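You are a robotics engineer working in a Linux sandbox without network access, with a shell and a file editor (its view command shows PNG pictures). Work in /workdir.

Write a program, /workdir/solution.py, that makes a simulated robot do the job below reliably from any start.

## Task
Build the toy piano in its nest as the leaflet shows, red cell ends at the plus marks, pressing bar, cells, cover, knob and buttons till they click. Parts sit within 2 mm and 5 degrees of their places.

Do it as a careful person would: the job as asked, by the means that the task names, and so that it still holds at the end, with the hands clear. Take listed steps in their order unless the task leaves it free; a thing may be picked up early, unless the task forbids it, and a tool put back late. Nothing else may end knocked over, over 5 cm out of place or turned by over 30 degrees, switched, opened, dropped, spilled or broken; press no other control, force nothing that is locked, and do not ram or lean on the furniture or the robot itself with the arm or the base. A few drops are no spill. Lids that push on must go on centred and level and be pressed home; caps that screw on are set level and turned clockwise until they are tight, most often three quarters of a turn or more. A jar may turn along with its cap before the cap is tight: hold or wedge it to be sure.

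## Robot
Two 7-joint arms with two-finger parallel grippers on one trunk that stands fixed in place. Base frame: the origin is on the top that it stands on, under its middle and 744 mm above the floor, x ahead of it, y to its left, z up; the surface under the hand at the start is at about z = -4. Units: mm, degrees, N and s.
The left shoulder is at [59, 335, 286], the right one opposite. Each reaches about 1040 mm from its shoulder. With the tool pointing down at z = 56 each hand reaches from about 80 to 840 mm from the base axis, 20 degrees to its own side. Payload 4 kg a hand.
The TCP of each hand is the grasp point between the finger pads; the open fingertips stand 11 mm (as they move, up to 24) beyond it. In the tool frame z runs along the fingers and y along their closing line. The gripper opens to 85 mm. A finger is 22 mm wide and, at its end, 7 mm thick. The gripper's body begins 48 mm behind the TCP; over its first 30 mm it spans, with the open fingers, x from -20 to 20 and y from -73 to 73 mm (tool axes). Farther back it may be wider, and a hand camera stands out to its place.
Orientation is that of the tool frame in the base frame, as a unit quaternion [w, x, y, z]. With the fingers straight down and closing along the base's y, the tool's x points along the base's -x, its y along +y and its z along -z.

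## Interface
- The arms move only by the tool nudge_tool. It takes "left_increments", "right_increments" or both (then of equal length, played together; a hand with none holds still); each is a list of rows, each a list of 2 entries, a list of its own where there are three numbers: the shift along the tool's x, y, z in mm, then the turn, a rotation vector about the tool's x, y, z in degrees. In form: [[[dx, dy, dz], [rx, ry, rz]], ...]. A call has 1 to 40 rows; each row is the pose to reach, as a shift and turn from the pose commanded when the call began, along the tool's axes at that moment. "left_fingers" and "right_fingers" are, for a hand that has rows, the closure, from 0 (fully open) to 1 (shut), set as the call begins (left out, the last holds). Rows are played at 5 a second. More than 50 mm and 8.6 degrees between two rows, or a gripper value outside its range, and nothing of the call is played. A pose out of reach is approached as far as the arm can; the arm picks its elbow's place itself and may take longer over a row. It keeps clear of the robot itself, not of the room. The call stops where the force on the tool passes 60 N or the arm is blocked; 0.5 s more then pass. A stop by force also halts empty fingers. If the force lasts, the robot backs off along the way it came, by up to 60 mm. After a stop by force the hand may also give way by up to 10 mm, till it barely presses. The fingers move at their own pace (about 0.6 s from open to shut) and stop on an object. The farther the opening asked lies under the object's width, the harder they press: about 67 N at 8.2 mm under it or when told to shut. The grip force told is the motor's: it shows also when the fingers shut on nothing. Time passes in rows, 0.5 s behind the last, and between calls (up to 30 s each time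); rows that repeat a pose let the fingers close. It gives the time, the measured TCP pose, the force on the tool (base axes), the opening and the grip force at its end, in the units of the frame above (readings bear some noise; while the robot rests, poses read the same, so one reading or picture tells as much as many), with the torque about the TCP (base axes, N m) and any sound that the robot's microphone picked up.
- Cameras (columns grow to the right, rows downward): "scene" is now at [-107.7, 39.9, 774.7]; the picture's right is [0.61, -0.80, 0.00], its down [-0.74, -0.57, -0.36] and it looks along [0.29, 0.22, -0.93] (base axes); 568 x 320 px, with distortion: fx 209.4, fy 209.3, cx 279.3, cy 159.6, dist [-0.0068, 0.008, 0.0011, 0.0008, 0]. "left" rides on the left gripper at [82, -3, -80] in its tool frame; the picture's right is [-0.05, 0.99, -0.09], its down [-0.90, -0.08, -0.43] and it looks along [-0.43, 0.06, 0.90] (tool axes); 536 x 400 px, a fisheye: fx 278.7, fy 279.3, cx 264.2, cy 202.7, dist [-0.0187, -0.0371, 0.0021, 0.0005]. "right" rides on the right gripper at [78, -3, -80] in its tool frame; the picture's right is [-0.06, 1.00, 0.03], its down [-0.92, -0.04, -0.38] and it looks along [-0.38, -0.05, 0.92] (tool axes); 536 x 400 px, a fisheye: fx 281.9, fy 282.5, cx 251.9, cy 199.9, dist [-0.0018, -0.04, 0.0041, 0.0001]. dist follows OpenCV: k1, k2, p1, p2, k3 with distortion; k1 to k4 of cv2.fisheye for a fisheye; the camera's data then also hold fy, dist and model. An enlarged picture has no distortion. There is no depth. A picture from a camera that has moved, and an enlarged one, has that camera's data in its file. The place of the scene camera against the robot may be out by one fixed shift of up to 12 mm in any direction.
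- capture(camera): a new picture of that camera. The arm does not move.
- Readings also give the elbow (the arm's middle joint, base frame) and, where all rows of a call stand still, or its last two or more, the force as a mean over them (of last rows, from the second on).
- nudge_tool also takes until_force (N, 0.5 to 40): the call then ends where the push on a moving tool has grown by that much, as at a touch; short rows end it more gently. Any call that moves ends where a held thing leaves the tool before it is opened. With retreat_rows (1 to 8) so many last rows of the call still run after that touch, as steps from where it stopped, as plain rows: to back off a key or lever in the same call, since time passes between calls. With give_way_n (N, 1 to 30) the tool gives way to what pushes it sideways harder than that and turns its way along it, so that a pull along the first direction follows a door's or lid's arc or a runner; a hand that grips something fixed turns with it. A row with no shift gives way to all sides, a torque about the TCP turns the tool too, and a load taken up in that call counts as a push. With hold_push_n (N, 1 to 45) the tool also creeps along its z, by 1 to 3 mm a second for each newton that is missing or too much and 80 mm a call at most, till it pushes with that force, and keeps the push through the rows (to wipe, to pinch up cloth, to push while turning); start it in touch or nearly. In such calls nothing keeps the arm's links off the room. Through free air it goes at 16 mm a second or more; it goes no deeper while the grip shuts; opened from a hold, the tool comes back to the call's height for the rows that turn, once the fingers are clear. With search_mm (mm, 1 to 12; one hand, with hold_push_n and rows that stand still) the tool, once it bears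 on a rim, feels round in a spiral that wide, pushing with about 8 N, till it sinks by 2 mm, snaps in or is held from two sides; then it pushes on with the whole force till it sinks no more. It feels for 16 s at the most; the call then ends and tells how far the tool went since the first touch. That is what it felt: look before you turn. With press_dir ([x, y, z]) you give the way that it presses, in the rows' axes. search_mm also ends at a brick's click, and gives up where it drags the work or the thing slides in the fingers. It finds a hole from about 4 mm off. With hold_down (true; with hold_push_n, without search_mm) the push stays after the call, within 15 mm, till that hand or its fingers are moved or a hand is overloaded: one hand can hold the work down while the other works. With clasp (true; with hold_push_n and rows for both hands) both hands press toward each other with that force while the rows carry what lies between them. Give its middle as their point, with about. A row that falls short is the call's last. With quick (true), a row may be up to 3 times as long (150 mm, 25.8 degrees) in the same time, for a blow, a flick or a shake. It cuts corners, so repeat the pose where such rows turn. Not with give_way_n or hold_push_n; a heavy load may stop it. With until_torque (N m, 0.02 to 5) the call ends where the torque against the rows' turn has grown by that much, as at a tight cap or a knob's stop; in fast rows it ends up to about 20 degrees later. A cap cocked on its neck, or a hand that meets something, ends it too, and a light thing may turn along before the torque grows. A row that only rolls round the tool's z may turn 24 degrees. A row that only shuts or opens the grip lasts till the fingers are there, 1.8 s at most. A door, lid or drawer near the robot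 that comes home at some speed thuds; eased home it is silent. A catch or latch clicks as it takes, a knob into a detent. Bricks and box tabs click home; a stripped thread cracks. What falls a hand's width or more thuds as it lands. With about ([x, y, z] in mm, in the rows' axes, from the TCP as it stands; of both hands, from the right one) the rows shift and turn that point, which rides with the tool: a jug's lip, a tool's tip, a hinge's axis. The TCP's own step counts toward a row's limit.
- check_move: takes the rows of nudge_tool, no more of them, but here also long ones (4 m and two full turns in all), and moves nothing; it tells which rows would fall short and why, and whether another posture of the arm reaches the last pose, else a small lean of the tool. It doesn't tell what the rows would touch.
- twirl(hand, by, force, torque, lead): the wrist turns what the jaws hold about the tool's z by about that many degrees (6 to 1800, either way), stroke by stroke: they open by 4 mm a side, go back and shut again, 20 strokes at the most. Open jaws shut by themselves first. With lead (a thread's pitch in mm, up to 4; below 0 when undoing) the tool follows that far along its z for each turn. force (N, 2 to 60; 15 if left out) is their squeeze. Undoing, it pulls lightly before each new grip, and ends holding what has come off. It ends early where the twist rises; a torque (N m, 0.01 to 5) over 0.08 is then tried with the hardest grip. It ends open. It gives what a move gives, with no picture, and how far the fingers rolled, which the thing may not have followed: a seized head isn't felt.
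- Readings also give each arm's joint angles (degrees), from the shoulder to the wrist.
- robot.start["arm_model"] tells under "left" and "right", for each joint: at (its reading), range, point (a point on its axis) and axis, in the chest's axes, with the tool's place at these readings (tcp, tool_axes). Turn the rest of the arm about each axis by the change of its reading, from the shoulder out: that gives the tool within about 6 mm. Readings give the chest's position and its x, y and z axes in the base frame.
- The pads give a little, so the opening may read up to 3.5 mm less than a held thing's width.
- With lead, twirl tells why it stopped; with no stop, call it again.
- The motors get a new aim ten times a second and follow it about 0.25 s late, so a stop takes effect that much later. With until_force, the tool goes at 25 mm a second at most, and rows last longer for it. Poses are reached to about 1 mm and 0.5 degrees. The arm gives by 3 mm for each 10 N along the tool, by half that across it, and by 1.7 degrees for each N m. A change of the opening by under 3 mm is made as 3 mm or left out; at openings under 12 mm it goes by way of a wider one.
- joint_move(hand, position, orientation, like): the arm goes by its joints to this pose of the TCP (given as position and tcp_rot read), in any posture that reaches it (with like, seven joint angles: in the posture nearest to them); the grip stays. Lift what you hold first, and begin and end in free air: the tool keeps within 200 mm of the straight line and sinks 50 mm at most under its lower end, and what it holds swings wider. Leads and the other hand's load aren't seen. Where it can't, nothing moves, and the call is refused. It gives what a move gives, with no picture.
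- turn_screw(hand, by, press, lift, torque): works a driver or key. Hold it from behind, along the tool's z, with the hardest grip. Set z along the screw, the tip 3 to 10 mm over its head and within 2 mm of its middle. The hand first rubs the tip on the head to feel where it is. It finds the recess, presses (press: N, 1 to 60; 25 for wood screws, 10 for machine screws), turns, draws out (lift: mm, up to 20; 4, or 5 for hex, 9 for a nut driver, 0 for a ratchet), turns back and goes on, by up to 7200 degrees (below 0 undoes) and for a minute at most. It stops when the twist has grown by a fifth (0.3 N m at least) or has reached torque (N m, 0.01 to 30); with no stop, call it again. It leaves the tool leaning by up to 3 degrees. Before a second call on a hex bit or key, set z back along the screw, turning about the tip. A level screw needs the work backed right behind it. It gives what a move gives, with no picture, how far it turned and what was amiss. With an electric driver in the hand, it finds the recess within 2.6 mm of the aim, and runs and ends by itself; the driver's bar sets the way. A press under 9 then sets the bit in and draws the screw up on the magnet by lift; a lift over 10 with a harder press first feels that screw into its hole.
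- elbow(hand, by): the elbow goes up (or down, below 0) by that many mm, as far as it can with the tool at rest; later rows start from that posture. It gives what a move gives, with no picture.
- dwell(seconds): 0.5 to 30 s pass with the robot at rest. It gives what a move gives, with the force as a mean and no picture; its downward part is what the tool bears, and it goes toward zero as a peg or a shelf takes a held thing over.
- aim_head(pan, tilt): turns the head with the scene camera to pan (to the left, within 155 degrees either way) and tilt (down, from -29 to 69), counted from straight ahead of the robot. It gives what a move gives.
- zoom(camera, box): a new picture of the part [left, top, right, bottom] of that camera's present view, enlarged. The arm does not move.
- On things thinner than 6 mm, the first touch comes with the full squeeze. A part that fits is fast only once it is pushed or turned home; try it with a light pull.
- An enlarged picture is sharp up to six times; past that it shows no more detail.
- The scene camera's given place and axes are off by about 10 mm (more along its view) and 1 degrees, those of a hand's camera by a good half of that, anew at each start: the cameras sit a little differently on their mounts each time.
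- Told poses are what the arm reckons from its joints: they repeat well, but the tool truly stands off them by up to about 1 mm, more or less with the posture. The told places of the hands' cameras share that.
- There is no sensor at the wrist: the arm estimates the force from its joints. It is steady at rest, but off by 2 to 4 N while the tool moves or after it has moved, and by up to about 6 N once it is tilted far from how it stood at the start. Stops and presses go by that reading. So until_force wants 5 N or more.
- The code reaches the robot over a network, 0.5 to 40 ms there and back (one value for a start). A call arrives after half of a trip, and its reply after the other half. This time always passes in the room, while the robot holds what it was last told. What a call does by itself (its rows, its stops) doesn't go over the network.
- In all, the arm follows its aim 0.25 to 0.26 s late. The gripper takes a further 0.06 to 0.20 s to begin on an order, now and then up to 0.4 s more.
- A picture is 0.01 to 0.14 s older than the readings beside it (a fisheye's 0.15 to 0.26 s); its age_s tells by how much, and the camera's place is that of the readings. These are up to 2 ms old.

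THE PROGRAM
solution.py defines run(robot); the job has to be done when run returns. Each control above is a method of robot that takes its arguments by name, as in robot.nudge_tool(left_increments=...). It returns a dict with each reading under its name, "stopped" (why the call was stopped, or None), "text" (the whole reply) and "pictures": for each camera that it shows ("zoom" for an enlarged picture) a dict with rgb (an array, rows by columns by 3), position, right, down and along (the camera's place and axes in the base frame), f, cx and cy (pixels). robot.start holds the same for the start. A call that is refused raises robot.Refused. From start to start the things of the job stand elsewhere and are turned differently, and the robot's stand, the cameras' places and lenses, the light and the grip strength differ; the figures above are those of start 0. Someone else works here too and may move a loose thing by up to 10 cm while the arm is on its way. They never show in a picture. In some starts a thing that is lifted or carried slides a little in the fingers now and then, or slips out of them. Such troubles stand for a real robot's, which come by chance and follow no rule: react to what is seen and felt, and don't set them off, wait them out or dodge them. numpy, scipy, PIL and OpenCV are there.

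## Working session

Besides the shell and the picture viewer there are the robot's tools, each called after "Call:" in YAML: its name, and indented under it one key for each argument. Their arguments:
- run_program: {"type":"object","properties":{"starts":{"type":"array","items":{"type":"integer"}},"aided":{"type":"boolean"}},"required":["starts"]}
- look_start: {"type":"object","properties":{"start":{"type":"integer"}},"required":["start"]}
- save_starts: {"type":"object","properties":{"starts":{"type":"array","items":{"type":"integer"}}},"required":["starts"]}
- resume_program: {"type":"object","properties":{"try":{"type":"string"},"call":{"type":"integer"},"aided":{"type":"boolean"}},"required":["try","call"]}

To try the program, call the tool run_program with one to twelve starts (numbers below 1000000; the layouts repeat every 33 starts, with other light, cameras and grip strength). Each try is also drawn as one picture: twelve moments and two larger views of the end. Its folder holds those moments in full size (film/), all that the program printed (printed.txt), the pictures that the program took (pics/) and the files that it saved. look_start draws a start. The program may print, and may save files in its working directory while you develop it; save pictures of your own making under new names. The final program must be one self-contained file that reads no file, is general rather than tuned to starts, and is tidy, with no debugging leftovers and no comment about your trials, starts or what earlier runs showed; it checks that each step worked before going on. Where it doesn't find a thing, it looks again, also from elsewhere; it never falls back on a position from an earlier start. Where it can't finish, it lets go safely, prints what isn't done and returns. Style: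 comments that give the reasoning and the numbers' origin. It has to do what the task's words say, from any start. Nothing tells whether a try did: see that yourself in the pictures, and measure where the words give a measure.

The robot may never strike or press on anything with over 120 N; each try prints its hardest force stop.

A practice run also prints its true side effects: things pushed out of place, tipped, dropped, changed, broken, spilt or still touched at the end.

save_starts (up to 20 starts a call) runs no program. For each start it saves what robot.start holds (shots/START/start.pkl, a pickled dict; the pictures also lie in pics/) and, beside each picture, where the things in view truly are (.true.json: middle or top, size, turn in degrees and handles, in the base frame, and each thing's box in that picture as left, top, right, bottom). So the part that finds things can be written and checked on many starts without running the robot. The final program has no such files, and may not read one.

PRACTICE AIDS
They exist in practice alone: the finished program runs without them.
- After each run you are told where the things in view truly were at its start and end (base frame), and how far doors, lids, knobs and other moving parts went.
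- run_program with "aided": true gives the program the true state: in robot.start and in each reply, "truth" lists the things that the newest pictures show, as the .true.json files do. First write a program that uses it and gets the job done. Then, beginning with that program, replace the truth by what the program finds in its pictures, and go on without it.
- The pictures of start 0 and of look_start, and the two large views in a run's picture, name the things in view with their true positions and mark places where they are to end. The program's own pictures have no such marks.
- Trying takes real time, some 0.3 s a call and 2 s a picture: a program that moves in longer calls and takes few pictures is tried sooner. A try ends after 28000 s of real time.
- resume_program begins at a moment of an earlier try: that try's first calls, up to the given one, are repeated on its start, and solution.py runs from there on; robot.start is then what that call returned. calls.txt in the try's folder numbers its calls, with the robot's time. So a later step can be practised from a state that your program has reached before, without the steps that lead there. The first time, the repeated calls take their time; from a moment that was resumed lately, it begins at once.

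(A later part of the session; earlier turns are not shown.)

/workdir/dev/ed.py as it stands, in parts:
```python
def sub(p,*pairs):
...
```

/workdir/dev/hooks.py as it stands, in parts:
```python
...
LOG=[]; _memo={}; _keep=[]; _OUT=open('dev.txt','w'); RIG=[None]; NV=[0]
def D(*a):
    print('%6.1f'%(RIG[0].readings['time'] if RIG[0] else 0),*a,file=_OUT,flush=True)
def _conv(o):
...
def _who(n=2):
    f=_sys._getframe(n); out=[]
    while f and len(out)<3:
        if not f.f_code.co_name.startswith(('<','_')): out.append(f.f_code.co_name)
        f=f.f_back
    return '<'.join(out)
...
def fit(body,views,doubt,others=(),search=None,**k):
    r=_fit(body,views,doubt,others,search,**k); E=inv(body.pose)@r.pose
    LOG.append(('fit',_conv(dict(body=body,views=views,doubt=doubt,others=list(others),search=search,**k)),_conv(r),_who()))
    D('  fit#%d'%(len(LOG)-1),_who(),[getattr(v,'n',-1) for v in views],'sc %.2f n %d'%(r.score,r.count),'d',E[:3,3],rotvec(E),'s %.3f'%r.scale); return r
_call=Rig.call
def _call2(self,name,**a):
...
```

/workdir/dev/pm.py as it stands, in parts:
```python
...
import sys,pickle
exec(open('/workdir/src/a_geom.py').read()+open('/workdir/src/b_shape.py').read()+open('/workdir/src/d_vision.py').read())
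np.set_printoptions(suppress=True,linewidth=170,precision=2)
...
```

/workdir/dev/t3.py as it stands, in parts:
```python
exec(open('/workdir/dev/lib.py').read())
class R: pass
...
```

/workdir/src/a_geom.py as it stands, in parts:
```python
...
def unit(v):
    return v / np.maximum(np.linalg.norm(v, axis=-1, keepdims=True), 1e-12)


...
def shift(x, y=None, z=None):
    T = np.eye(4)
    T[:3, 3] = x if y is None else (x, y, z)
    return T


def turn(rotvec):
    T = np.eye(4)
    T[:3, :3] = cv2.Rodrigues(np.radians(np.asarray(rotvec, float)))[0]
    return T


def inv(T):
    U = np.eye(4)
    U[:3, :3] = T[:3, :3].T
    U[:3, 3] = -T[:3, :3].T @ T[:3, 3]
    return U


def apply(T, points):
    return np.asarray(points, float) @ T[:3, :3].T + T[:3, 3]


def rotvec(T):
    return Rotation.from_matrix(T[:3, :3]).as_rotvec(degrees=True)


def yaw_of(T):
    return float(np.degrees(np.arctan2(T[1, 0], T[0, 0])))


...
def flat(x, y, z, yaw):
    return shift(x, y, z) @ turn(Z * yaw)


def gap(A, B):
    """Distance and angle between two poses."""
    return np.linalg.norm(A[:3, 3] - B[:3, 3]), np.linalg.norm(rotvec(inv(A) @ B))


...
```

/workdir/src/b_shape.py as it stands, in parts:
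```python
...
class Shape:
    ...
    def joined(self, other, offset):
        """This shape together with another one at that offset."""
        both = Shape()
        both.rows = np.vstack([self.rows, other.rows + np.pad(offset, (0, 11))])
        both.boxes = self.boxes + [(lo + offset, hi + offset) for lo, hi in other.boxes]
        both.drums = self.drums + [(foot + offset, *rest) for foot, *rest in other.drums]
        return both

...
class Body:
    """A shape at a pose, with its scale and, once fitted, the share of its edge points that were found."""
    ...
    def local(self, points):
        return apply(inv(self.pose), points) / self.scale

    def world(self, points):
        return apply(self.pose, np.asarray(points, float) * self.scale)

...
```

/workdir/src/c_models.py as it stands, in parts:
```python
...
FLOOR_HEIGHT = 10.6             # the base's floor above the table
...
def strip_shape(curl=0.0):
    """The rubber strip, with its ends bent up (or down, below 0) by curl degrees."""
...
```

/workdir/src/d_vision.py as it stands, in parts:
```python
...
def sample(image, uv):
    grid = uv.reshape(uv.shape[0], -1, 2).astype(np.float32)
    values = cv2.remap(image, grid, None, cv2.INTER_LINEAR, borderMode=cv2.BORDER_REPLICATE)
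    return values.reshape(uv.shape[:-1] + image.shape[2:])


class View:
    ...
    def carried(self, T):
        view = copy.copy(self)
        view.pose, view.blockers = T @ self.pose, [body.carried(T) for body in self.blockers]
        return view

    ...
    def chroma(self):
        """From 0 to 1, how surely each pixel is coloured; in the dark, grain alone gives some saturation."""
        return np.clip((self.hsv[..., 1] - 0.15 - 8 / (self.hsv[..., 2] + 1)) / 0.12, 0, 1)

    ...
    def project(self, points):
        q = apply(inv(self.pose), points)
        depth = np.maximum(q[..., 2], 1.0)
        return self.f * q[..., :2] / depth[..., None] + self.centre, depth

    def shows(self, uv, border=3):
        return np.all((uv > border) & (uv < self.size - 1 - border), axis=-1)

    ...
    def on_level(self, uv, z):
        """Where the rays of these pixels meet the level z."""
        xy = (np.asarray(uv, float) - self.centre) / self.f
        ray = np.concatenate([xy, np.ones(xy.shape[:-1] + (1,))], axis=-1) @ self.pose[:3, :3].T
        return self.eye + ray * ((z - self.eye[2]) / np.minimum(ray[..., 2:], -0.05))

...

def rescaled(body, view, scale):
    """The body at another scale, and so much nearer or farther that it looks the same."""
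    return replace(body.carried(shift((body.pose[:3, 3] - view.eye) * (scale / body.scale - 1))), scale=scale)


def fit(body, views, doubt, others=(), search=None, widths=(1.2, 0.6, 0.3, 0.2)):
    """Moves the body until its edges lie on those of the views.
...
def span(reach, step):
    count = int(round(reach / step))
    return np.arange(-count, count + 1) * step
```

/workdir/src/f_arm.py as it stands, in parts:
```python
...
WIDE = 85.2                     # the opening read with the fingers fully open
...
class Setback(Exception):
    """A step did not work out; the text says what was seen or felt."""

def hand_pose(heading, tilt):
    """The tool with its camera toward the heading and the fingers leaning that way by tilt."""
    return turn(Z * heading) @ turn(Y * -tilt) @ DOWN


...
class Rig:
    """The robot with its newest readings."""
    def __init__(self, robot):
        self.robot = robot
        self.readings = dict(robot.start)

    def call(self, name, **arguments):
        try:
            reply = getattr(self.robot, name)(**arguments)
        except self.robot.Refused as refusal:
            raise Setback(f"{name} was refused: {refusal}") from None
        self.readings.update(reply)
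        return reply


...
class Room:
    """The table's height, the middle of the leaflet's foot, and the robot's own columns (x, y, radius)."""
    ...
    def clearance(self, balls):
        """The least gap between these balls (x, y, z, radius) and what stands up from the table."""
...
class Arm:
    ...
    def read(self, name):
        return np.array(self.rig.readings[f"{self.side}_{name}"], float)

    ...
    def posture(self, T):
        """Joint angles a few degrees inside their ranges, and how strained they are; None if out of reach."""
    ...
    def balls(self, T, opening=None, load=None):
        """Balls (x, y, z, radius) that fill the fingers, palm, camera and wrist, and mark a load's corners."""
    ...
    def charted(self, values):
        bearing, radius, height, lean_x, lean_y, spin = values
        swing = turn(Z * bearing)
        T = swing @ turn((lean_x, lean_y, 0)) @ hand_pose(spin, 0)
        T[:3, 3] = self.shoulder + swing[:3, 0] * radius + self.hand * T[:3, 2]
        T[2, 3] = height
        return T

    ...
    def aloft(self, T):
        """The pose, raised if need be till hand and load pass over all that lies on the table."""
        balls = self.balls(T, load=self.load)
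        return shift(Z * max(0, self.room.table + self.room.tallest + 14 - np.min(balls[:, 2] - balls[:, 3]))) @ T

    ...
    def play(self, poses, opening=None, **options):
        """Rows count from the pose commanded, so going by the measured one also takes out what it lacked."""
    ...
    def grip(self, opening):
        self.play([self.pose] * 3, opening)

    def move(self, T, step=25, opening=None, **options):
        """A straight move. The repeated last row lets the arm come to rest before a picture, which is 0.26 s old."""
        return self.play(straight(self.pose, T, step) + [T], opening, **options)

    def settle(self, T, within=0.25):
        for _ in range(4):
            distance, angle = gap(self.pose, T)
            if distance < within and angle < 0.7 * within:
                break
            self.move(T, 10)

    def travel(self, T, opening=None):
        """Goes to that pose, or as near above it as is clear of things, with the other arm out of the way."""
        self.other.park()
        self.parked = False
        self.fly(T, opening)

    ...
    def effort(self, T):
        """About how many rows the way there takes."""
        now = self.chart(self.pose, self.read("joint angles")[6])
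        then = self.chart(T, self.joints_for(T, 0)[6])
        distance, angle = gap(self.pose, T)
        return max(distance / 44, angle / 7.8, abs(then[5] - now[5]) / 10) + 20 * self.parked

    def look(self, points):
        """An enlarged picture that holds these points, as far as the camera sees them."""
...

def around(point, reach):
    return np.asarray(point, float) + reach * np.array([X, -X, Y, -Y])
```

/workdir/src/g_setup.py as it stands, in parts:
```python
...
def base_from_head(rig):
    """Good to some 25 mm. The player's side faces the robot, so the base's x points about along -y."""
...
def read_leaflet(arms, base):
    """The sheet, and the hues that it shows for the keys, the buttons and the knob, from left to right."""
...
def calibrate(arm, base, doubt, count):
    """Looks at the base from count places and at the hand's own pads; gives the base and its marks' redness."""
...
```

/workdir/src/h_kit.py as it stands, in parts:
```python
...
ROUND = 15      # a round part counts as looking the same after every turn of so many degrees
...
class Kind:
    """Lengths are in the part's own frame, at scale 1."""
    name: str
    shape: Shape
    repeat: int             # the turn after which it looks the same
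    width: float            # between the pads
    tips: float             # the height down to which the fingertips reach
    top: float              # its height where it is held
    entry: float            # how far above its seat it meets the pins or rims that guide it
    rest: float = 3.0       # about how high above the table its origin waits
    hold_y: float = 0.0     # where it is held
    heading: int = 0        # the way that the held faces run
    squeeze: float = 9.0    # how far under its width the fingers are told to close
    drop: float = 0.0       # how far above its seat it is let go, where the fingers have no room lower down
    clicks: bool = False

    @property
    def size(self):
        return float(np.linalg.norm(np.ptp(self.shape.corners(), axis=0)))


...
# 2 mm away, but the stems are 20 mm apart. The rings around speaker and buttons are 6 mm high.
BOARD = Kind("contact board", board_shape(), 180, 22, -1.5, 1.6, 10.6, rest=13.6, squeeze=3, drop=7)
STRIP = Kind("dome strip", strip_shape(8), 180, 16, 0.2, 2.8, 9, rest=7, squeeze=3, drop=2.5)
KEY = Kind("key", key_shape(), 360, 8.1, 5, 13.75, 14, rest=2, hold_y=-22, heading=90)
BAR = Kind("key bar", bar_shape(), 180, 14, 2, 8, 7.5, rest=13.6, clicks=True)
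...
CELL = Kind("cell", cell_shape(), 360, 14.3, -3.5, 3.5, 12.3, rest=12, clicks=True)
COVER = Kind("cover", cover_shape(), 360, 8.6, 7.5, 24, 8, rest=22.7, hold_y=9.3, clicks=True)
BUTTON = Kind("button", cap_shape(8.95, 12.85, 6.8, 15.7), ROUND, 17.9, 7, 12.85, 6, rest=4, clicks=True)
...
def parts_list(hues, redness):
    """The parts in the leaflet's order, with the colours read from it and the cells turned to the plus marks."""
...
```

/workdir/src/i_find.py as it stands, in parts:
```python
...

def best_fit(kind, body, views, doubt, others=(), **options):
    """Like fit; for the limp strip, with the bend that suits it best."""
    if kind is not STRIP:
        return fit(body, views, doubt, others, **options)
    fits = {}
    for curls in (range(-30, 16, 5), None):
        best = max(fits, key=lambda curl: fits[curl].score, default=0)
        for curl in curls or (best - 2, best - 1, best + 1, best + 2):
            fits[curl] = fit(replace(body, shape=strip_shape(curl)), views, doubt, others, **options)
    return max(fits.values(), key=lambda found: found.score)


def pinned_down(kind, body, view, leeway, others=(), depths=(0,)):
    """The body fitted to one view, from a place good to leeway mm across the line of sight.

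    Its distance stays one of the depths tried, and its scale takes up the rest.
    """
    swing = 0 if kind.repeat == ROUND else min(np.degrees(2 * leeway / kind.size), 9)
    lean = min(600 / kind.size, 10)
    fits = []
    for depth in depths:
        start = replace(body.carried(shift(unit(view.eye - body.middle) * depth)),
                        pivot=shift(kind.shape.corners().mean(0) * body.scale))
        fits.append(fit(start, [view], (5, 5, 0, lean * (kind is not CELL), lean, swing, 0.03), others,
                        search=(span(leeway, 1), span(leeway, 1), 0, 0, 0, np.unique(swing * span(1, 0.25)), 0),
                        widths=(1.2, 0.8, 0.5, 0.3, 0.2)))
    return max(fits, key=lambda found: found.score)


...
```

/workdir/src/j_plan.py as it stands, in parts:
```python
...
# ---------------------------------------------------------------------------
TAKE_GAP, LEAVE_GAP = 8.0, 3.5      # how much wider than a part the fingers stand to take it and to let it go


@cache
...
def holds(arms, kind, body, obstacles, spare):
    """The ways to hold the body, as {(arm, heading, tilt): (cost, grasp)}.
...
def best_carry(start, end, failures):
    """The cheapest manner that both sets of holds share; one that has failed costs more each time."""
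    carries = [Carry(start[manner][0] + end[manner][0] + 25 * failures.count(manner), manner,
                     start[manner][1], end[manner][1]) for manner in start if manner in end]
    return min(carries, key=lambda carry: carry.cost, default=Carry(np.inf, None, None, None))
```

```bash
cd /workdir && cat > /tmp/e.py <<'E'
import sys; sys.path.insert(0,'/workdir/dev')
from ed import sub
sub('h_kit.py','    hold_y: float = 0.0     # where it is held','    hold: tuple = (0, 0)    # where it is held',
'hold_y=-22','hold=(0, -22)','hold_y=9.3','hold=(0, 9.3)','rest=13.6, squeeze=3, drop=7','rest=13.6, hold=(14, 0), squeeze=3, drop=7')
sub('j_plan.py','''    x, y, _ = pad[pad[:, 2].....def finger_points''','''    touch = pad[pad[:, 2] + lift < kind.top * scale].mean(0)
    hold = apply(turn(Z * (heading - heading % kind.repeat)), (*kind.hold, 0)) * scale
    return shift(*(hold - touch)[:2], lift) @ hand_pose(heading, tilt)


''')
E
python /tmp/e.py
cat > src/k_search.py <<'E'
# ---------------------------------------------------------------------------
# Keeping track of what lies where on the table.
# ---------------------------------------------------------------------------
class Table:
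    def __init__(self, arms, base, parts):
        self.arms, self.room, self.base, self.parts = arms, arms[0].room, base, parts
        # The bench ends about 620 mm to the left of the base and 370 before it; the wall is 420 behind it.
        grid = np.array(list(itertools.product(span(600, 40), span(360, 40) + 30, [-FLOOR_HEIGHT])))
        points = apply(base.pose, grid)
        self.points = points[[self.room.clearance(np.append(p, 0)[None]) > -20 for p in points]]
        self.unseen = np.ones(len(self.points))
        self.sightings = []     # (kind, hue, body)
        self.views = []

    @cached_property
    def lookouts(self):
        """Poses high above the table, each with the points that its camera sees steeply, past the fingers."""
        found = []
        for arm, bearing, radius, spin, tilt in itertools.product(
                self.arms, range(-90, 91, 18), (260, 380, 500, 620), (0, 80, -80, 155, -155), (0, 20)):
            T = arm.charted([bearing, radius, self.room.table + 270, 0, 0, spin]) @ turn(Y * tilt)
            if arm.posture(T) and self.room.clearance(arm.balls(T, WIDE)) > 30:
                camera = T @ arm.mount
                q = apply(inv(camera), self.points)
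                ray = unit(self.points - camera[:3, 3])
                found.append((arm, T, (np.abs(q[:, :2]).max(1) < 0.68 * q[:, 2]) & (ray[:, 2] < -0.75)
                              & (ray @ T[:3, 0] > -0.6 * ray @ T[:3, 2])))
        return found

    def survey(self, weights):
        """Takes the picture that shows most of the weighted, unseen points for the least travel, if there is one."""
        wanted = weights * self.unseen
        arm, T, seen = max(self.lookouts, key=lambda c: c[2] @ wanted / (c[0].effort(c[1]) + 30 + 15 * c[0].parked))
        if seen @ wanted < 0.5:
            return False
        self.lookouts = [c for c in self.lookouts if c[1] is not T]
        with suppress(Setback):
            arm.travel(T, WIDE)
            view = arm.look(apply(arm.pose @ arm.mount, around(Z, 0.78)))
            self.unseen[seen] = 0
            self.views.append(view)
            self.note(view, view.on_level(view.centre - (0, 60), self.room.table), 300, self.parts)
        return True

    def note(self, view, middle, reach, parts):
        for kind, hue in dict.fromkeys((part.kind, part.hue) for part in parts if not part.seated):
            for body in spot(view, kind, hue, self.room.table, self.base.scale, middle, reach):
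                if self.loose(kind, body):
                    self.sightings.append((kind, hue, body))

    def loose(self, kind, body):
        """Whether it is neither printed on a leaflet nor built in already."""
        seats = [self.base.world(part.seat[:3, 3]) for part in self.parts if part.seated and part.kind is kind]
        return (self.room.clearance(np.append(body.middle, 0)[None]) > -12
                and all(np.linalg.norm((body.pose[:3, 3] - seat)[:2]) > 18 for seat in seats))

    def forget(self, body):
        """Drops the sightings of anything at the body's place: look-alikes go with the thing itself."""
        lo, hi = body.shape.corners()[[0, -1], :2]
        self.sightings = [s for s in self.sightings
                          if np.any(np.abs(body.local(s[2].middle)[:2] - (lo + hi) / 2) > (hi - lo) / 2 + 5)]

    def next_sighting(self, part):
        """The likeliest place of the part. If none is known, looks around its last place first, then everywhere."""
        for _ in range(3):
            for reach in (130, 300, np.inf):
                near = np.linalg.norm(self.points - (part.body or self.base).middle, axis=1) < reach
                while max((body.score for body in self.candidates(part)), default=0) < 0.45 and self.survey(near):
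                    pass
            if self.candidates(part):
                best = max(self.candidates(part), key=lambda body: body.score)
                self.sightings = [s for s in self.sightings if s[:2] != (part.kind, part.hue)
                                  or np.linalg.norm(s[2].middle - best.middle) > 12]
                return best
            self.unseen[:] = 1
        raise Lost(f"the {part.name} is nowhere to be seen")

    def candidates(self, part):
        return [body for kind, hue, body in self.sightings if (kind, hue) == (part.kind, part.hue)]

    def free_spots(self, kind):
        """Poses of that kind on bare table between the arms, with room for the fingers, the handiest first."""
        spots = [shift(x, y, self.room.table) for x in range(160, 660, 25) for y in range(-400, 401, 25)]
        spots.sort(key=lambda T: max(abs(np.linalg.norm((T[:3, 3] - arm.shoulder)[:2]) - 440) for arm in self.arms))
        lo, hi = kind.shape.corners()[[0, -1]] * self.base.scale
        margin = 20 if kind.size < 110 else 10
        patch = np.array(list(itertools.product(*(span((b - a) / 2 + margin, 2) for a, b in zip(lo[:2], hi)), [0])))
        steps = [cv2.morphologyEx(np.log(view.smooth + 30), cv2.MORPH_GRADIENT, np.ones((3, 3))).max(2) + view.chroma()
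                 for view in self.views]
        for T, yaw in itertools.product(spots, [0] if kind.repeat == ROUND else range(0, kind.repeat, 30)):
            points = apply(T @ turn(Z * yaw), patch)
            plain = np.zeros(len(points), bool)
            for view, step in zip(self.views, steps):
                uv = view.project(points)[0]
                if view.shows(uv).all():
                    plain |= sample(step, uv[:, None]).max() < 0.12
            if plain.all():
                yield T @ turn(Z * yaw) @ shift(-(lo[0] + hi[0]) / 2, -(lo[1] + hi[1]) / 2, -lo[2])


E
cat > src/l_job.py <<'E'
# ---------------------------------------------------------------------------
# The job.
# ---------------------------------------------------------------------------
class Job:
    def __init__(self, robot):
        self.rig = Rig(robot)
        self.arms = [Arm(self.rig, side) for side in ("left", "right")]
        base = base_from_head(self.rig)
        columns = [(*arm.shoulder[:2], 55) for arm in self.arms] + [(-45, 0, 55)]
        self.room = Room(-4, base.pose @ shift(0, 235, -FLOOR_HEIGHT), columns)
        for arm, other in zip(self.arms, self.arms[::-1]):
            arm.room, arm.other = self.room, other
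        # The arm that has the base at the handier distance measures it; the other one then only its own camera.
        first = min(self.arms, key=lambda arm: abs(np.linalg.norm((base.pose[:3, 3] - arm.shoulder)[:2]) - 400))
        base, redness = calibrate(first, base, (40, 40, 12, 5, 0.06), 3)
        self.room.table = base.pose[2, 3] - FLOOR_HEIGHT
        self.room.leaflet = base.pose @ shift(0, 243, -FLOOR_HEIGHT)
        base, more = calibrate(first.other, base, (0.7, 0.7, 0.7, 0.1, 0.001), 2)
        sheet, hues = read_leaflet(self.arms, base)
        self.room.leaflet = flat(*sheet.pose[:2, 3], self.room.table, yaw_of(base.pose))
        self.parts = parts_list(hues, redness + more)
        self.piano = base       # the base with all that is built in so far
        self.table = Table(self.arms, base, self.parts)

    def seat(self, part, piano=None):
        piano = piano or self.piano
        pose = piano.pose @ part.seat
        pose[:3, 3] = piano.world(part.seat[:3, 3])
        return Body(strip_shape() if part.kind is STRIP else part.kind.shape, pose, piano.scale)

    # Finding -------------------------------------------------------------
    def obstacles(self, body):
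        return [self.piano] + [other for _, _, other in self.table.sightings
                               if other.score > 0.45 and np.linalg.norm((other.middle - body.middle)[:2]) > 14]

    def plan(self, part, failures):
        """The next carry, and where it ends: None for the seat, else a free spot from which the seat is easier."""
        kind, body = part.kind, part.body
        start = holds(self.arms, kind, body, self.obstacles(body), TAKE_GAP)
        end = holds(self.arms, kind, self.seat(part).carried(shift(Z * kind.drop)), [self.piano], LEAVE_GAP)
        direct = best_carry(start, end, failures)
        options = [(direct.cost, direct, None)]
        least = sum(min((cost for cost, _ in ways.values()), default=np.inf) for ways in (start, end))
        if direct.cost > least + DETOUR:
            for pose in itertools.islice(self.table.free_spots(kind), 0, 120, 3):
                there = holds(self.arms, kind, replace(body, pose=pose), [], TAKE_GAP)
                first, second = best_carry(start, there, failures), best_carry(there, end, failures)
                options.append((first.cost + second.cost + DETOUR, first, pose))
        cost, carry, pose = min(options, key=lambda option: option[0])
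        if cost == np.inf:
            raise Setback("no hand can get at it")
        return carry, pose

    def inspect(self, part, carry):
        """Looks at the part from right above, with the hand turned as it will take it if that can be."""
        arm, kind, rough = carry.manner[0], part.kind, part.body
        T = rough.pose @ carry.take
        height = 110 + kind.size / 4
        offset = (rough.middle - (T @ arm.mount)[:3, 3]) * (1, 1, 0)
        poses = [shift(offset * share + Z * height) @ T for share in (1, 0.7, 0.4, 0)]
        poses = [U for U in poses if arm.posture(U) and self.room.clearance(arm.balls(U, WIDE)) > 8]
        arm.travel((poses or [T])[0], WIDE)
        view = arm.look(around(rough.middle, kind.size / 2 + 25))
        found = [body for body in spot(view, kind, part.hue, self.room.table, rough.scale, rough.middle, 25)
                 if body.score > 0.35 and self.table.loose(kind, body)]
        if not found:
            self.table.unseen[:] = 1
            raise Setback("it is not where it was seen")
        body = max(found, key=lambda body: body.score - np.linalg.norm(body.middle - rough.middle) / 100)
        part.body = best_fit(kind, body, [view], freedom(kind, 3, 5, 8), widths=(2, 1.2, 0.6, 0.3, 0.2))
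        self.table.forget(part.body)
        return view

    # Taking --------------------------------------------------------------
    def take(self, part, carry, above):
        arm, kind, body = carry.manner[0], part.kind, part.body
        width = kind.width * body.scale
        arm.travel(body.pose @ carry.take, width + TAKE_GAP)
        arm.move(shift(Z * (kind.top - kind.tips + 16)) @ body.pose @ carry.take)
        # The second picture, at a slant, gives the height.
        views = [above, arm.look(body.world(body.shape.corners() * 1.1 + np.sign(body.shape.corners()) * 10))]
        body = replace(body, pivot=inv(body.pose) @ shift(body.middle) @ toward(above.eye - body.middle))
        body = fit(body, views, (1, 1, 6, 0, 0, 0, 0), search=(0, 0, span(9, 0.5), 0, 0, 0, 0))
        body = best_fit(kind, centred(body), views, freedom(kind, 1, 1, 3))
        body = fit(body, views[1:], freedom(kind, 0.5, 0.2, 0.3), widths=(0.5, 0.3, 0.2))
        if body.score < 0.45:
            self.table.unseen[:] = 1
            raise Setback("it has been moved")
        part.body = body
        T = body.pose @ carry.take
        arm.settle(shift(Z * (kind.top - kind.tips + 5)) @ T, 0.6)
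        if arm.move(T, 4, until_force=10)["stopped"] and arm.pose[2, 3] > T[2, 3] + 1:
            raise Setback("the fingers met something beside it")
        arm.grip(max(0.0, width - kind.squeeze))
        if not width - 4.5 < arm.opening < width + 2.5:
            raise Setback(f"the fingers closed to {arm.opening:.1f} mm on a part {width:.1f} mm wide")
        # The pads centre it and square it up; what else the hand was off by stays.
        off = inv(T) @ arm.pose
        off = shift(off[:3, 3] * (1, 0, 1)) @ turn(rotvec(off) * Y)
        arm.load, arm.held_at = replace(body, pose=inv(carry.leave @ off)), arm.opening

    # Setting down --------------------------------------------------------
    def set_aside(self, part, arm, pose):
        T = pose @ inv(arm.load.pose)
        arm.travel(T)
        arm.move(shift(Z * 14) @ T)
        arm.move(shift(Z * -4) @ T, 2.5, until_force=7)
        part.body = arm.load.carried(arm.pose)
        arm.release(TAKE_GAP)

    def measure(self, part, arm):
        """Finds the held part and the piano in the same pictures, so that the arm's own errors cancel."""
        kind, load = part.kind, arm.load.carried(arm.pose)
        views = arm.look_over(load) + [arm.look(around(self.seat(part).middle, 75))]
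        load = replace(load, pivot=inv(arm.load.pose) @ shift(Z * 20))
        load = best_fit(kind, load, views, (2, 0.5, 1, 1, 3, 0 if kind.repeat == ROUND else 1, 0),
                        search=(span(4, 0.5), 0, span(2, 0.5), 0, span(3, 0.5), 0, 0), widths=(0.8, 0.5, 0.3, 0.2))
        if load.score < 0.4:
            raise Setback("it does not sit in the fingers as it was taken")
        arm.load = load.carried(inv(arm.pose))
        return fit(self.piano, views, (0.7, 0.7, 0.5, 0.1, 0.1, 0.15, 0), [load], widths=(0.8, 0.5, 0.3, 0.2))

    def insert(self, part, arm):
        kind, seat = part.kind, self.seat(part)

        def target(height):
            return shift(Z * height) @ seat.pose @ inv(arm.load.pose)

        arm.travel(target(kind.entry + 20))
        for height in (20, 4):
            arm.move(target(kind.entry + height))
            seat = self.seat(part, self.measure(part, arm))
        arm.settle(target(kind.entry + 2))
        clicks = self.rig.clicks
        arm.move(target(kind.drop or -2), 2, until_force=8)
        D('DEPTH',part.name,(inv(target(0))@arm.pose)[:3,3],arm.pose[2, 3] - target(0)[2, 3])
        if kind.clicks:
            arm.press(45)
            D('DEPTH',part.name,arm.pose[2, 3] - target(0)[2, 3],self.rig.clicks-clicks)
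        arm.release(LEAVE_GAP)
        arm.move(arm.aloft(arm.pose), opening=None)
        arm.grip(60)
        views = arm.look_over(seat)
        piano = fit(self.piano, views, (0.7, 0.7, 0.5, 0.1, 0.1, 0.15, 0), [seat], widths=(0.8, 0.5, 0.3, 0.2))
        body = fit(centred(self.seat(part, piano)), views, freedom(kind, 1, 1, 2), [piano])

    def install(self, part):
        failures = []
        known = False
        for _ in range(6):
            carry = None
            try:
                if not known:
                    part.body = self.table.next_sighting(part)
                known = False
                carry, spot = self.plan(part, failures)
                D('PLAN',part.name,part.body.middle,'%.2f'%part.body.score,carry.manner[0].side,carry.manner[1:],carry.cost,None if spot is None else spot[:3,3])
                above = self.inspect(part, carry)
                carry, spot = self.plan(part, failures)
                arm = carry.manner[0]
                self.take(part, carry, above)
                if spot is not None:
                    self.set_aside(part, arm, spot)
                    known = True
                    continue
                self.insert(part, arm)
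                part.seated = True
                self.piano = replace(self.piano, shape=self.piano.shape.joined(self.seat(part).shape, part.seat[:3, 3]))
                self.room.tallest = max(self.room.tallest, self.piano.world(self.piano.shape.corners())[:, 2].max() - self.room.table)
                return
            except Setback as setback:
                print(f"{part.name}: {setback}"); D('SETBACK',part.name,setback)
                if carry:
                    failures.append(carry.manner)
                    arm = carry.manner[0]
                    arm.release(LEAVE_GAP)


def run(robot):
    job = Job(robot)
    LOG.append(('base',_conv(job.piano))); D('PARTS',[p.name for p in job.parts],[yaw_of(p.seat) for p in job.parts if p.kind is CELL],job.piano.local(job.room.leaflet[:3,3])*job.piano.scale,job.piano.scale,job.piano.pose[:3,3],yaw_of(job.piano.pose))
    while job.table.unseen.mean() > 0.1 and job.table.survey(1):
        pass
    for part in job.parts:
        job.install(part)
E
cat > /tmp/e.py <<'E'
import sys; sys.path.insert(0,'/workdir/dev')
from ed import sub
sub('a_geom.py','def gap(A, B):','''def toward(direction):
    """The least turn that takes z to that direction."""
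    axis = np.cross(Z, unit(direction))
    return turn(unit(axis) * np.degrees(np.arctan2(np.linalg.norm(axis), unit(direction)[2])))


def gap(A, B):''')
sub('d_vision.py','def rescaled(','''def centred(body):
    return replace(body, pivot=shift(body.shape.corners().mean(0) * body.scale))


def rescaled(''')
sub('i_find.py','''        start = replace(body.carried(shift(unit(view.eye - body.middle) * depth)),
                        pivot=shift(kind.shape.corners().mean(0) * body.scale))
''','''        start = centred(body.carried(shift(unit(view.eye - body.middle) * depth)))
''','def best_fit(','''def freedom(kind, across, up, angle):
    """Doubts for a fit, without the turn that a round part does not show."""
    return across, across, up, angle * (kind is not CELL), angle, angle * (kind.repeat != ROUND), 0


def best_fit(''')
sub('j_plan.py','''let it go
''','''let it go
DETOUR = 45                         # the cost of setting a part down on the way and taking it anew
''')
sub('f_arm.py','''def hand_pose(''','''class Lost(Exception):
    """A step cannot be done at all."""


def hand_pose(''','''dict(robot.start)
''','''dict(robot.start)
        self.clicks = 0
''','''        self.readings.update(reply)
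''','''        self.readings.update(reply)
        self.clicks += reply["text"].count("click")
''','''    def settle(''','''    def press(self, force, rows=6, **options):
        """Pushes straight down with that force."""
        return self.play([self.pose] * rows, hold_push_n=force, press_dir=(-self.pose[2, :3]).tolist(), **options)

    def release(self, spare):
        """Takes the push off, opens by that much and draws the fingers straight up."""
        self.load = None
        self.play([shift(Z * 0.3 * max(0, self.read("ft_force")[2] - 4)) @ self.pose])
        self.grip(max(self.opening + spare + 1, 12.5))
        self.move(shift(Z * 25) @ self.pose, 8)

    def settle(''','''

def around(''','''
    def look_over(self, body):
        """Pictures of all of the body; of a long one, in two halves to get more detail."""
        corners = body.shape.corners()
        size, middle = np.ptp(corners, axis=0), corners.mean(0)
        corners = corners + 8 * np.sign(corners - middle)
        if size.max() < 80:
            return [self.look(body.world(corners))]
        along = size == size.max()
        return [self.look(body.world(np.where(along, half(corners, middle), corners))) for half in (np.minimum, np.maximum)]


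def around(''')
sub('dev/hooks.py','''    LOG.append(('fit',''','''    if 'pinned_down' in _who() or (_who().startswith('best_fit') and len(body.shape.rows)==len(STRIP.shape.rows)): return r
    LOG.append(('fit',''','''_call=Rig.call''','''_bf=best_fit
def best_fit(kind,body,views,doubt,others=(),**k):
    r=_bf(kind,body,views,doubt,others,**k); E=inv(body.pose)@r.pose
    if kind is STRIP:
        LOG.append(('fit',_conv(dict(body=replace(body,shape=r.shape),views=views,doubt=doubt,others=list(others),**k)),_conv(r),_who()))
        D('  fit#%d'%(len(LOG)-1),_who(),[getattr(v,'n',-1) for v in views],'sc %.2f n %d'%(r.score,r.count),'d',E[:3,3],rotvec(E),'curl',[c for c in range(-60,30) if strip_shape(c) is r.shape])
    return r
_spot=spot
def spot(view,kind,hue,*a,**k):
    r=_spot(view,kind,hue,*a,**k)
    if r: D('  spot',view.n,kind.name,hue,' '.join('%.2f%s'%(b.score,b.middle[:2].round().astype(int)) for b in r))
    return r
_call=Rig.call''')
E
python /tmp/e.py; ./build.sh dev/hooks.py
```

```text
1855 solution.py
```

Call:
run_program:
  starts: [4]
  aided: true

```text
start 4: the program ran to its end; ended at 2258 s after 1157 calls; force stops 1, the hardest at 68 N; side effects: none; picture: runs/010_start4/film.png
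truly, at the start (base frame, mm): contact board middle [486.0, 157.0, 13.0], turned 76.0 degrees; dome strip middle [533.0, 146.0, 14.0], turned -100.0 degrees; red piano key middle [662.0, 421.0, 6.0], turned -80.0 degrees; orange piano key middle [529.0, 673.0, 6.0], turned 103.0 degrees; yellow piano key middle [475.0, 387.0, 10.0], turned 67.0 degrees; green piano key middle [493.0, 430.0, 10.0], turned -123.0 degrees; teal piano key middle [224.0, 319.0, 6.0], turned -23.0 degrees; blue piano key middle [429.0, 578.0, 10.0], turned 56.0 degrees; purple piano key middle [375.0, 385.0, 10.0], turned -120.0 degrees; pink piano key middle [434.0, 508.0, 10.0], turned -105.0 degrees; large speaker middle [290.0, -22.0, 5.0], turned 96.0 degrees; key bar middle [578.0, 114.0, 16.0], turned 72.0 degrees; dry cell middle [451.0, -138.0, 12.0], turned 40.0 degrees; dry cell middle [347.0, -140.0, 6.0], turned 7.0 degrees; dry cell middle [338.0, -273.0, 12.0], turned -51.0 degrees; piano cover middle [148.0, -119.0, 23.0], turned -90.0 degrees
truly, at the end (base frame, mm): contact board middle [292.0, 190.0, 13.0], turned 80.0 degrees; dome strip middle [408.0, 177.0, 24.0], turned -100.0 degrees; red piano key middle [339.0, 283.0, 26.0], turned -100.0 degrees; orange piano key middle [333.0, 255.0, 30.0], turned -101.0 degrees; yellow piano key middle [328.0, 226.0, 29.0], turned -99.0 degrees; green piano key middle [323.0, 198.0, 26.0], turned -100.0 degrees; teal piano key middle [318.0, 171.0, 26.0], turned -101.0 degrees; blue piano key middle [313.0, 143.0, 29.0], turned -102.0 degrees; purple piano key middle [307.0, 113.0, 30.0], turned -99.0 degrees; pink piano key middle [302.0, 86.0, 26.0], turned -100.0 degrees; large speaker middle [290.0, -22.0, 5.0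], turned 96.0 degrees; key bar middle [379.0, 172.0, 18.0], turned 80.0 degrees; dry cell middle [403.0, 150.0, 37.0], turned -101.0 degrees; dry cell middle [414.0, 207.0, 36.0], turned -100.0 degrees; dry cell middle [337.0, -276.0, 12.0], turned -49.0 degrees; piano cover middle [385.0, 173.0, 50.0], turned -100.0 degrees
dome strip: it slipped out of the fingers
dome strip: it is not where it was seen
dome strip: it is not where it was seen
dome strip: no hand can get at it
dome strip: it is not where it was seen
dome strip: it is not where it was seen
key bar: the fingers closed to 0.3 mm on a part 14.3 mm wide
key bar: the fingers met something beside it
key bar: it is not where it was seen
key bar: it is not where it was seen
speaker: it is not where it was seen
speaker: it is not where it was seen
speaker: joint_move was refused: it found no way there; nothing moved
speaker: it is not where it was seen
speaker: it is not where it was seen
speaker: it is not where it was seen
cell 1: it has been moved
cell 1: the fingers closed to 0.0 mm on a part 14.6 mm wide
cell 2: it is not where it was seen
cell 3: the fingers met something beside it
cell 3: the fingers met something beside it
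cell 3: the fingers met something beside it
cell 3: the fingers met something beside it
cell 3: the fingers met something beside it
cell 3: the fingers closed to 0.0 mm on a part 14.6 mm wide
```

View /workdir/runs/010_start4/film.png

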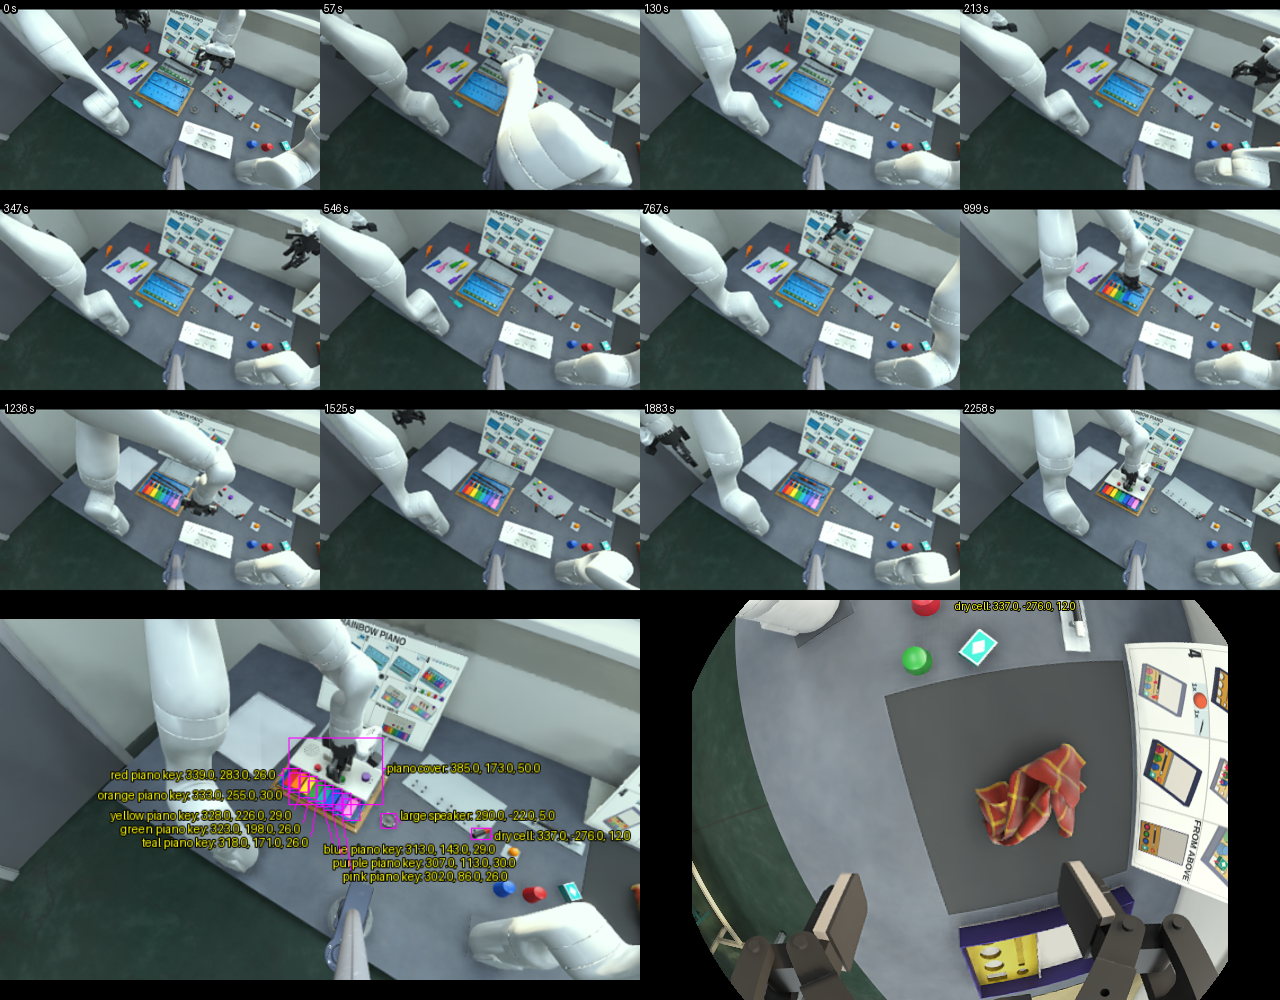

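```bash
cd /workdir; grep -E "PARTS|DEPTH|END|PLAN" runs/010_start4/dev.txt | cut -c1-130 | head -70; grep PARTS runs/010_start4/dev.txt | cut -c130-
```

```text
  57.0 PARTS ['contact board', 'dome strip', 'red key', 'orange key', 'yellow key', 'green key', 'teal key', 'blue key', 'purple k
 121.2 PLAN contact board [484.42 157.73  14.13] 0.57 right (0, 0) 0.0 None
 162.0 DEPTH contact board [ 0.54  0.68 -7.06] 7.058644425172986
 168.2 PLAN dome strip [529.61 147.18  15.65] 0.47 right (0, 0) 0.0 None
 257.3 PLAN dome strip [  83.97 -131.54   15.65] 0.36 left (0, 10) 481.88596966221974 None
 393.4 PLAN dome strip [574.1  102.51  15.65] 0.38 right (0, 10) 16.093950588798208 None
 556.4 PLAN dome strip [581.92 127.61  15.65] 0.34 left (0, 0) 31.133733501924695 None
 738.8 PLAN dome strip [588.72 143.73  15.65] 0.42 right (0, 30) 64.7949257715266 None
 772.2 PLAN red key [660.24 421.5    8.68] 0.98 left (90, 0) 0.0 None
 808.2 DEPTH red key [-0.06  0.75  0.  ] 0.0005113062182005024
 814.4 PLAN orange key [530.05 673.11   8.68] 0.98 left (90, 0) 10.378866621725592 None
 849.6 DEPTH orange key [-0.08  0.08 -0.27] 0.26747107460334263
 856.0 PLAN yellow key [475.15 387.18   8.68] 1.00 left (90, 0) 0.0 None
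 889.5 DEPTH yellow key [ 0.37 -0.37 -0.1 ] 0.08728510077843765
 895.5 PLAN green key [493.92 430.96   8.68] 0.96 left (90, 0) 0.0 None
 921.9 DEPTH green key [0.19 0.4  0.41] -0.40721043329788387
 928.3 PLAN teal key [224.15 317.87   8.68] 0.98 right (90, 0) 0.0 None
 965.2 DEPTH teal key [ 0.26 -0.34 -0.2 ] 0.20224938242299118
 971.4 PLAN blue key [429.32 577.65   8.68] 1.00 left (90, 0) 0.0 None
1008.0 DEPTH blue key [ 0.22  0.14 -0.38] 0.3512079145826519
1014.2 PLAN purple key [374.13 384.91   8.68] 0.98 left (90, 0) 0.0 None
1039.5 DEPTH purple key [ 0.16  0.61 -0.38] 0.37769564275016876
1046.1 PLAN pink key [432.98 508.65   8.68] 0.99 left (90, 0) 0.0 None
1071.5 DEPTH pink key [-0.31  0.13 -0.72] 0.7234889398636994
1078.1 PLAN key bar [576.1  112.98  17.4 ] 0.72 left (0, 0) 9.12515723701128 None
1093.8 PLAN key bar [  83.3 -121.2   17.4] 0.53 right (0, 30) 615.2147062457534 None
1119.5 PLAN key bar [502.19 606.66  17.4 ] 0.49 left (0, 10) 4.0 None
1135.0 PLAN key bar [519.64 599.27  17.4 ] 0.45 left (0, 20) 16.0 None
1166.9 PLAN key bar [573.54 116.19  17.4 ] 0.47 right (0, 0) 6.655806501452272 None
1208.1 DEPTH key bar [-0.46 -0.21 -8.31] 8.321336882297302
1209.8 DEPTH key bar 7.921336882297297 0
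1216.4 PLAN speaker [290.57 -21.35   8.85] 0.62 left (0, 0) 0.0 None
1255.7 PLAN speaker [292.59 -19.71   8.85] 0.51 right (0, 0) 1.9771471737227273 None
1423.9 PLAN speaker [-158.19   46.41    8.85] 0.43 right (0, 10) 10.182585357917105 None
1441.4 PLAN speaker [498.78 289.47   8.85] 0.33 left (0, 10) 4.0 None
1597.0 PLAN speaker [ 336.92 -263.75    8.85] 0.30 left (0, 20) 16.0 None
1616.5 PLAN speaker [290.78 -24.38   8.85] 0.65 right (0, 20) 16.0 None
1644.5 PLAN cell 1 [ 450.65 -138.89   11.71] 0.99 left (0, 0) 0.0 None
1668.0 PLAN cell 1 [ 338.43 -272.76   11.71] 0.94 right (180, 10) 4.0 None
1712.4 PLAN cell 1 [ 343.81 -140.06   11.71] 0.94 left (180, 0) 0.0 None
1745.0 DEPTH cell 1 [  0.62  -0.52 -14.62] 14.632099605128815
1746.7 DEPTH cell 1 12.73209960512881 0
1757.1 PLAN cell 2 [424.54 219.91  11.71] 0.52 left (180, 10) 214.0 None
1777.8 PLAN cell 2 [477.48 -91.75  11.71] 0.66 left (180, 20) 169.70426148939396 None
1808.5 DEPTH cell 2 [  4.09  -0.71 -13.5 ] 14.103867221171171
1810.2 DEPTH cell 2 13.203867221171173 0
1830.8 PLAN cell 3 [ 334.29 -274.18   11.71] 0.48 left (0, 0) 0.0 None
1854.5 PLAN cell 3 [ 334.14 -273.95   11.71] 0.90 left (0, 10) 4.0 None
1872.2 PLAN cell 3 [ 335.17 -274.02   11.71] 0.82 right (180, 10) 4.0 None
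1906.1 PLAN cell 3 [ 333.14 -274.95   11.71] 0.90 right (180, 0) 12.939883353935386 None
1924.8 PLAN cell 3 [ 333.01 -275.41   11.71] 0.88 left (180, 0) 13.563762239228481 None
2028.3 PLAN cell 3 [ 334.44 -274.97   11.71] 0.73 left (180, 0) 12.843064666501391 None
2059.6 PLAN cover [ 151.55 -117.24   23.44] 0.92 left (0, 0) 0.0 None
2090.1 DEPTH cover [-0.52 -0.37 -1.84] 1.8417522009388279
2091.8 DEPTH cover 0.041752200938816486 0
2098.6 PLAN purple knob [ 440.45 -205.98   11.49] 0.91 left (0, 0) 0.0 None
2129.1 DEPTH purple knob [-0.09 -0.29 -0.57] 0.5671941660380355
2130.8 DEPTH purple knob -1.032805833961973 0
2137.2 PLAN red button [ 485.82 -164.71   11.74] 0.94 left (0, 0) 0.0 None
2166.5 DEPTH red button [-0.34 -0.6  -1.98] 1.976887559805533
2168.2 DEPTH red button 0.3768875598055388 0
2174.6 PLAN yellow button [ 525.18 -125.89   11.74] 0.92 left (0, 0) 0.0 None
2211.0 DEPTH yellow button [-0.21  0.   -0.26] 0.26218046275646145
2212.8 DEPTH yellow button -1.0378195372435357 0
2219.2 PLAN green button [506.15 -99.72  11.74] 0.95 left (0, 0) 0.0 None
2249.7 DEPTH green button [-0.25 -0.56 -0.62] 0.6179073766173389
2251.5 DEPTH green button -0.9820926233826697 0
2257.9 END cpu 446 views 338
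key', 'pink key', 'key bar', 'speaker', 'cell 1', 'cell 2', 'cell 3', 'cover', 'purple knob', 'red button', 'yellow button', 'green button'] [0.0, 0.0, 0.0] [  3.29 237.79 -10.03] 1.0230756287308072 [364.62 176.29   9.74] -100.43839558899178
```

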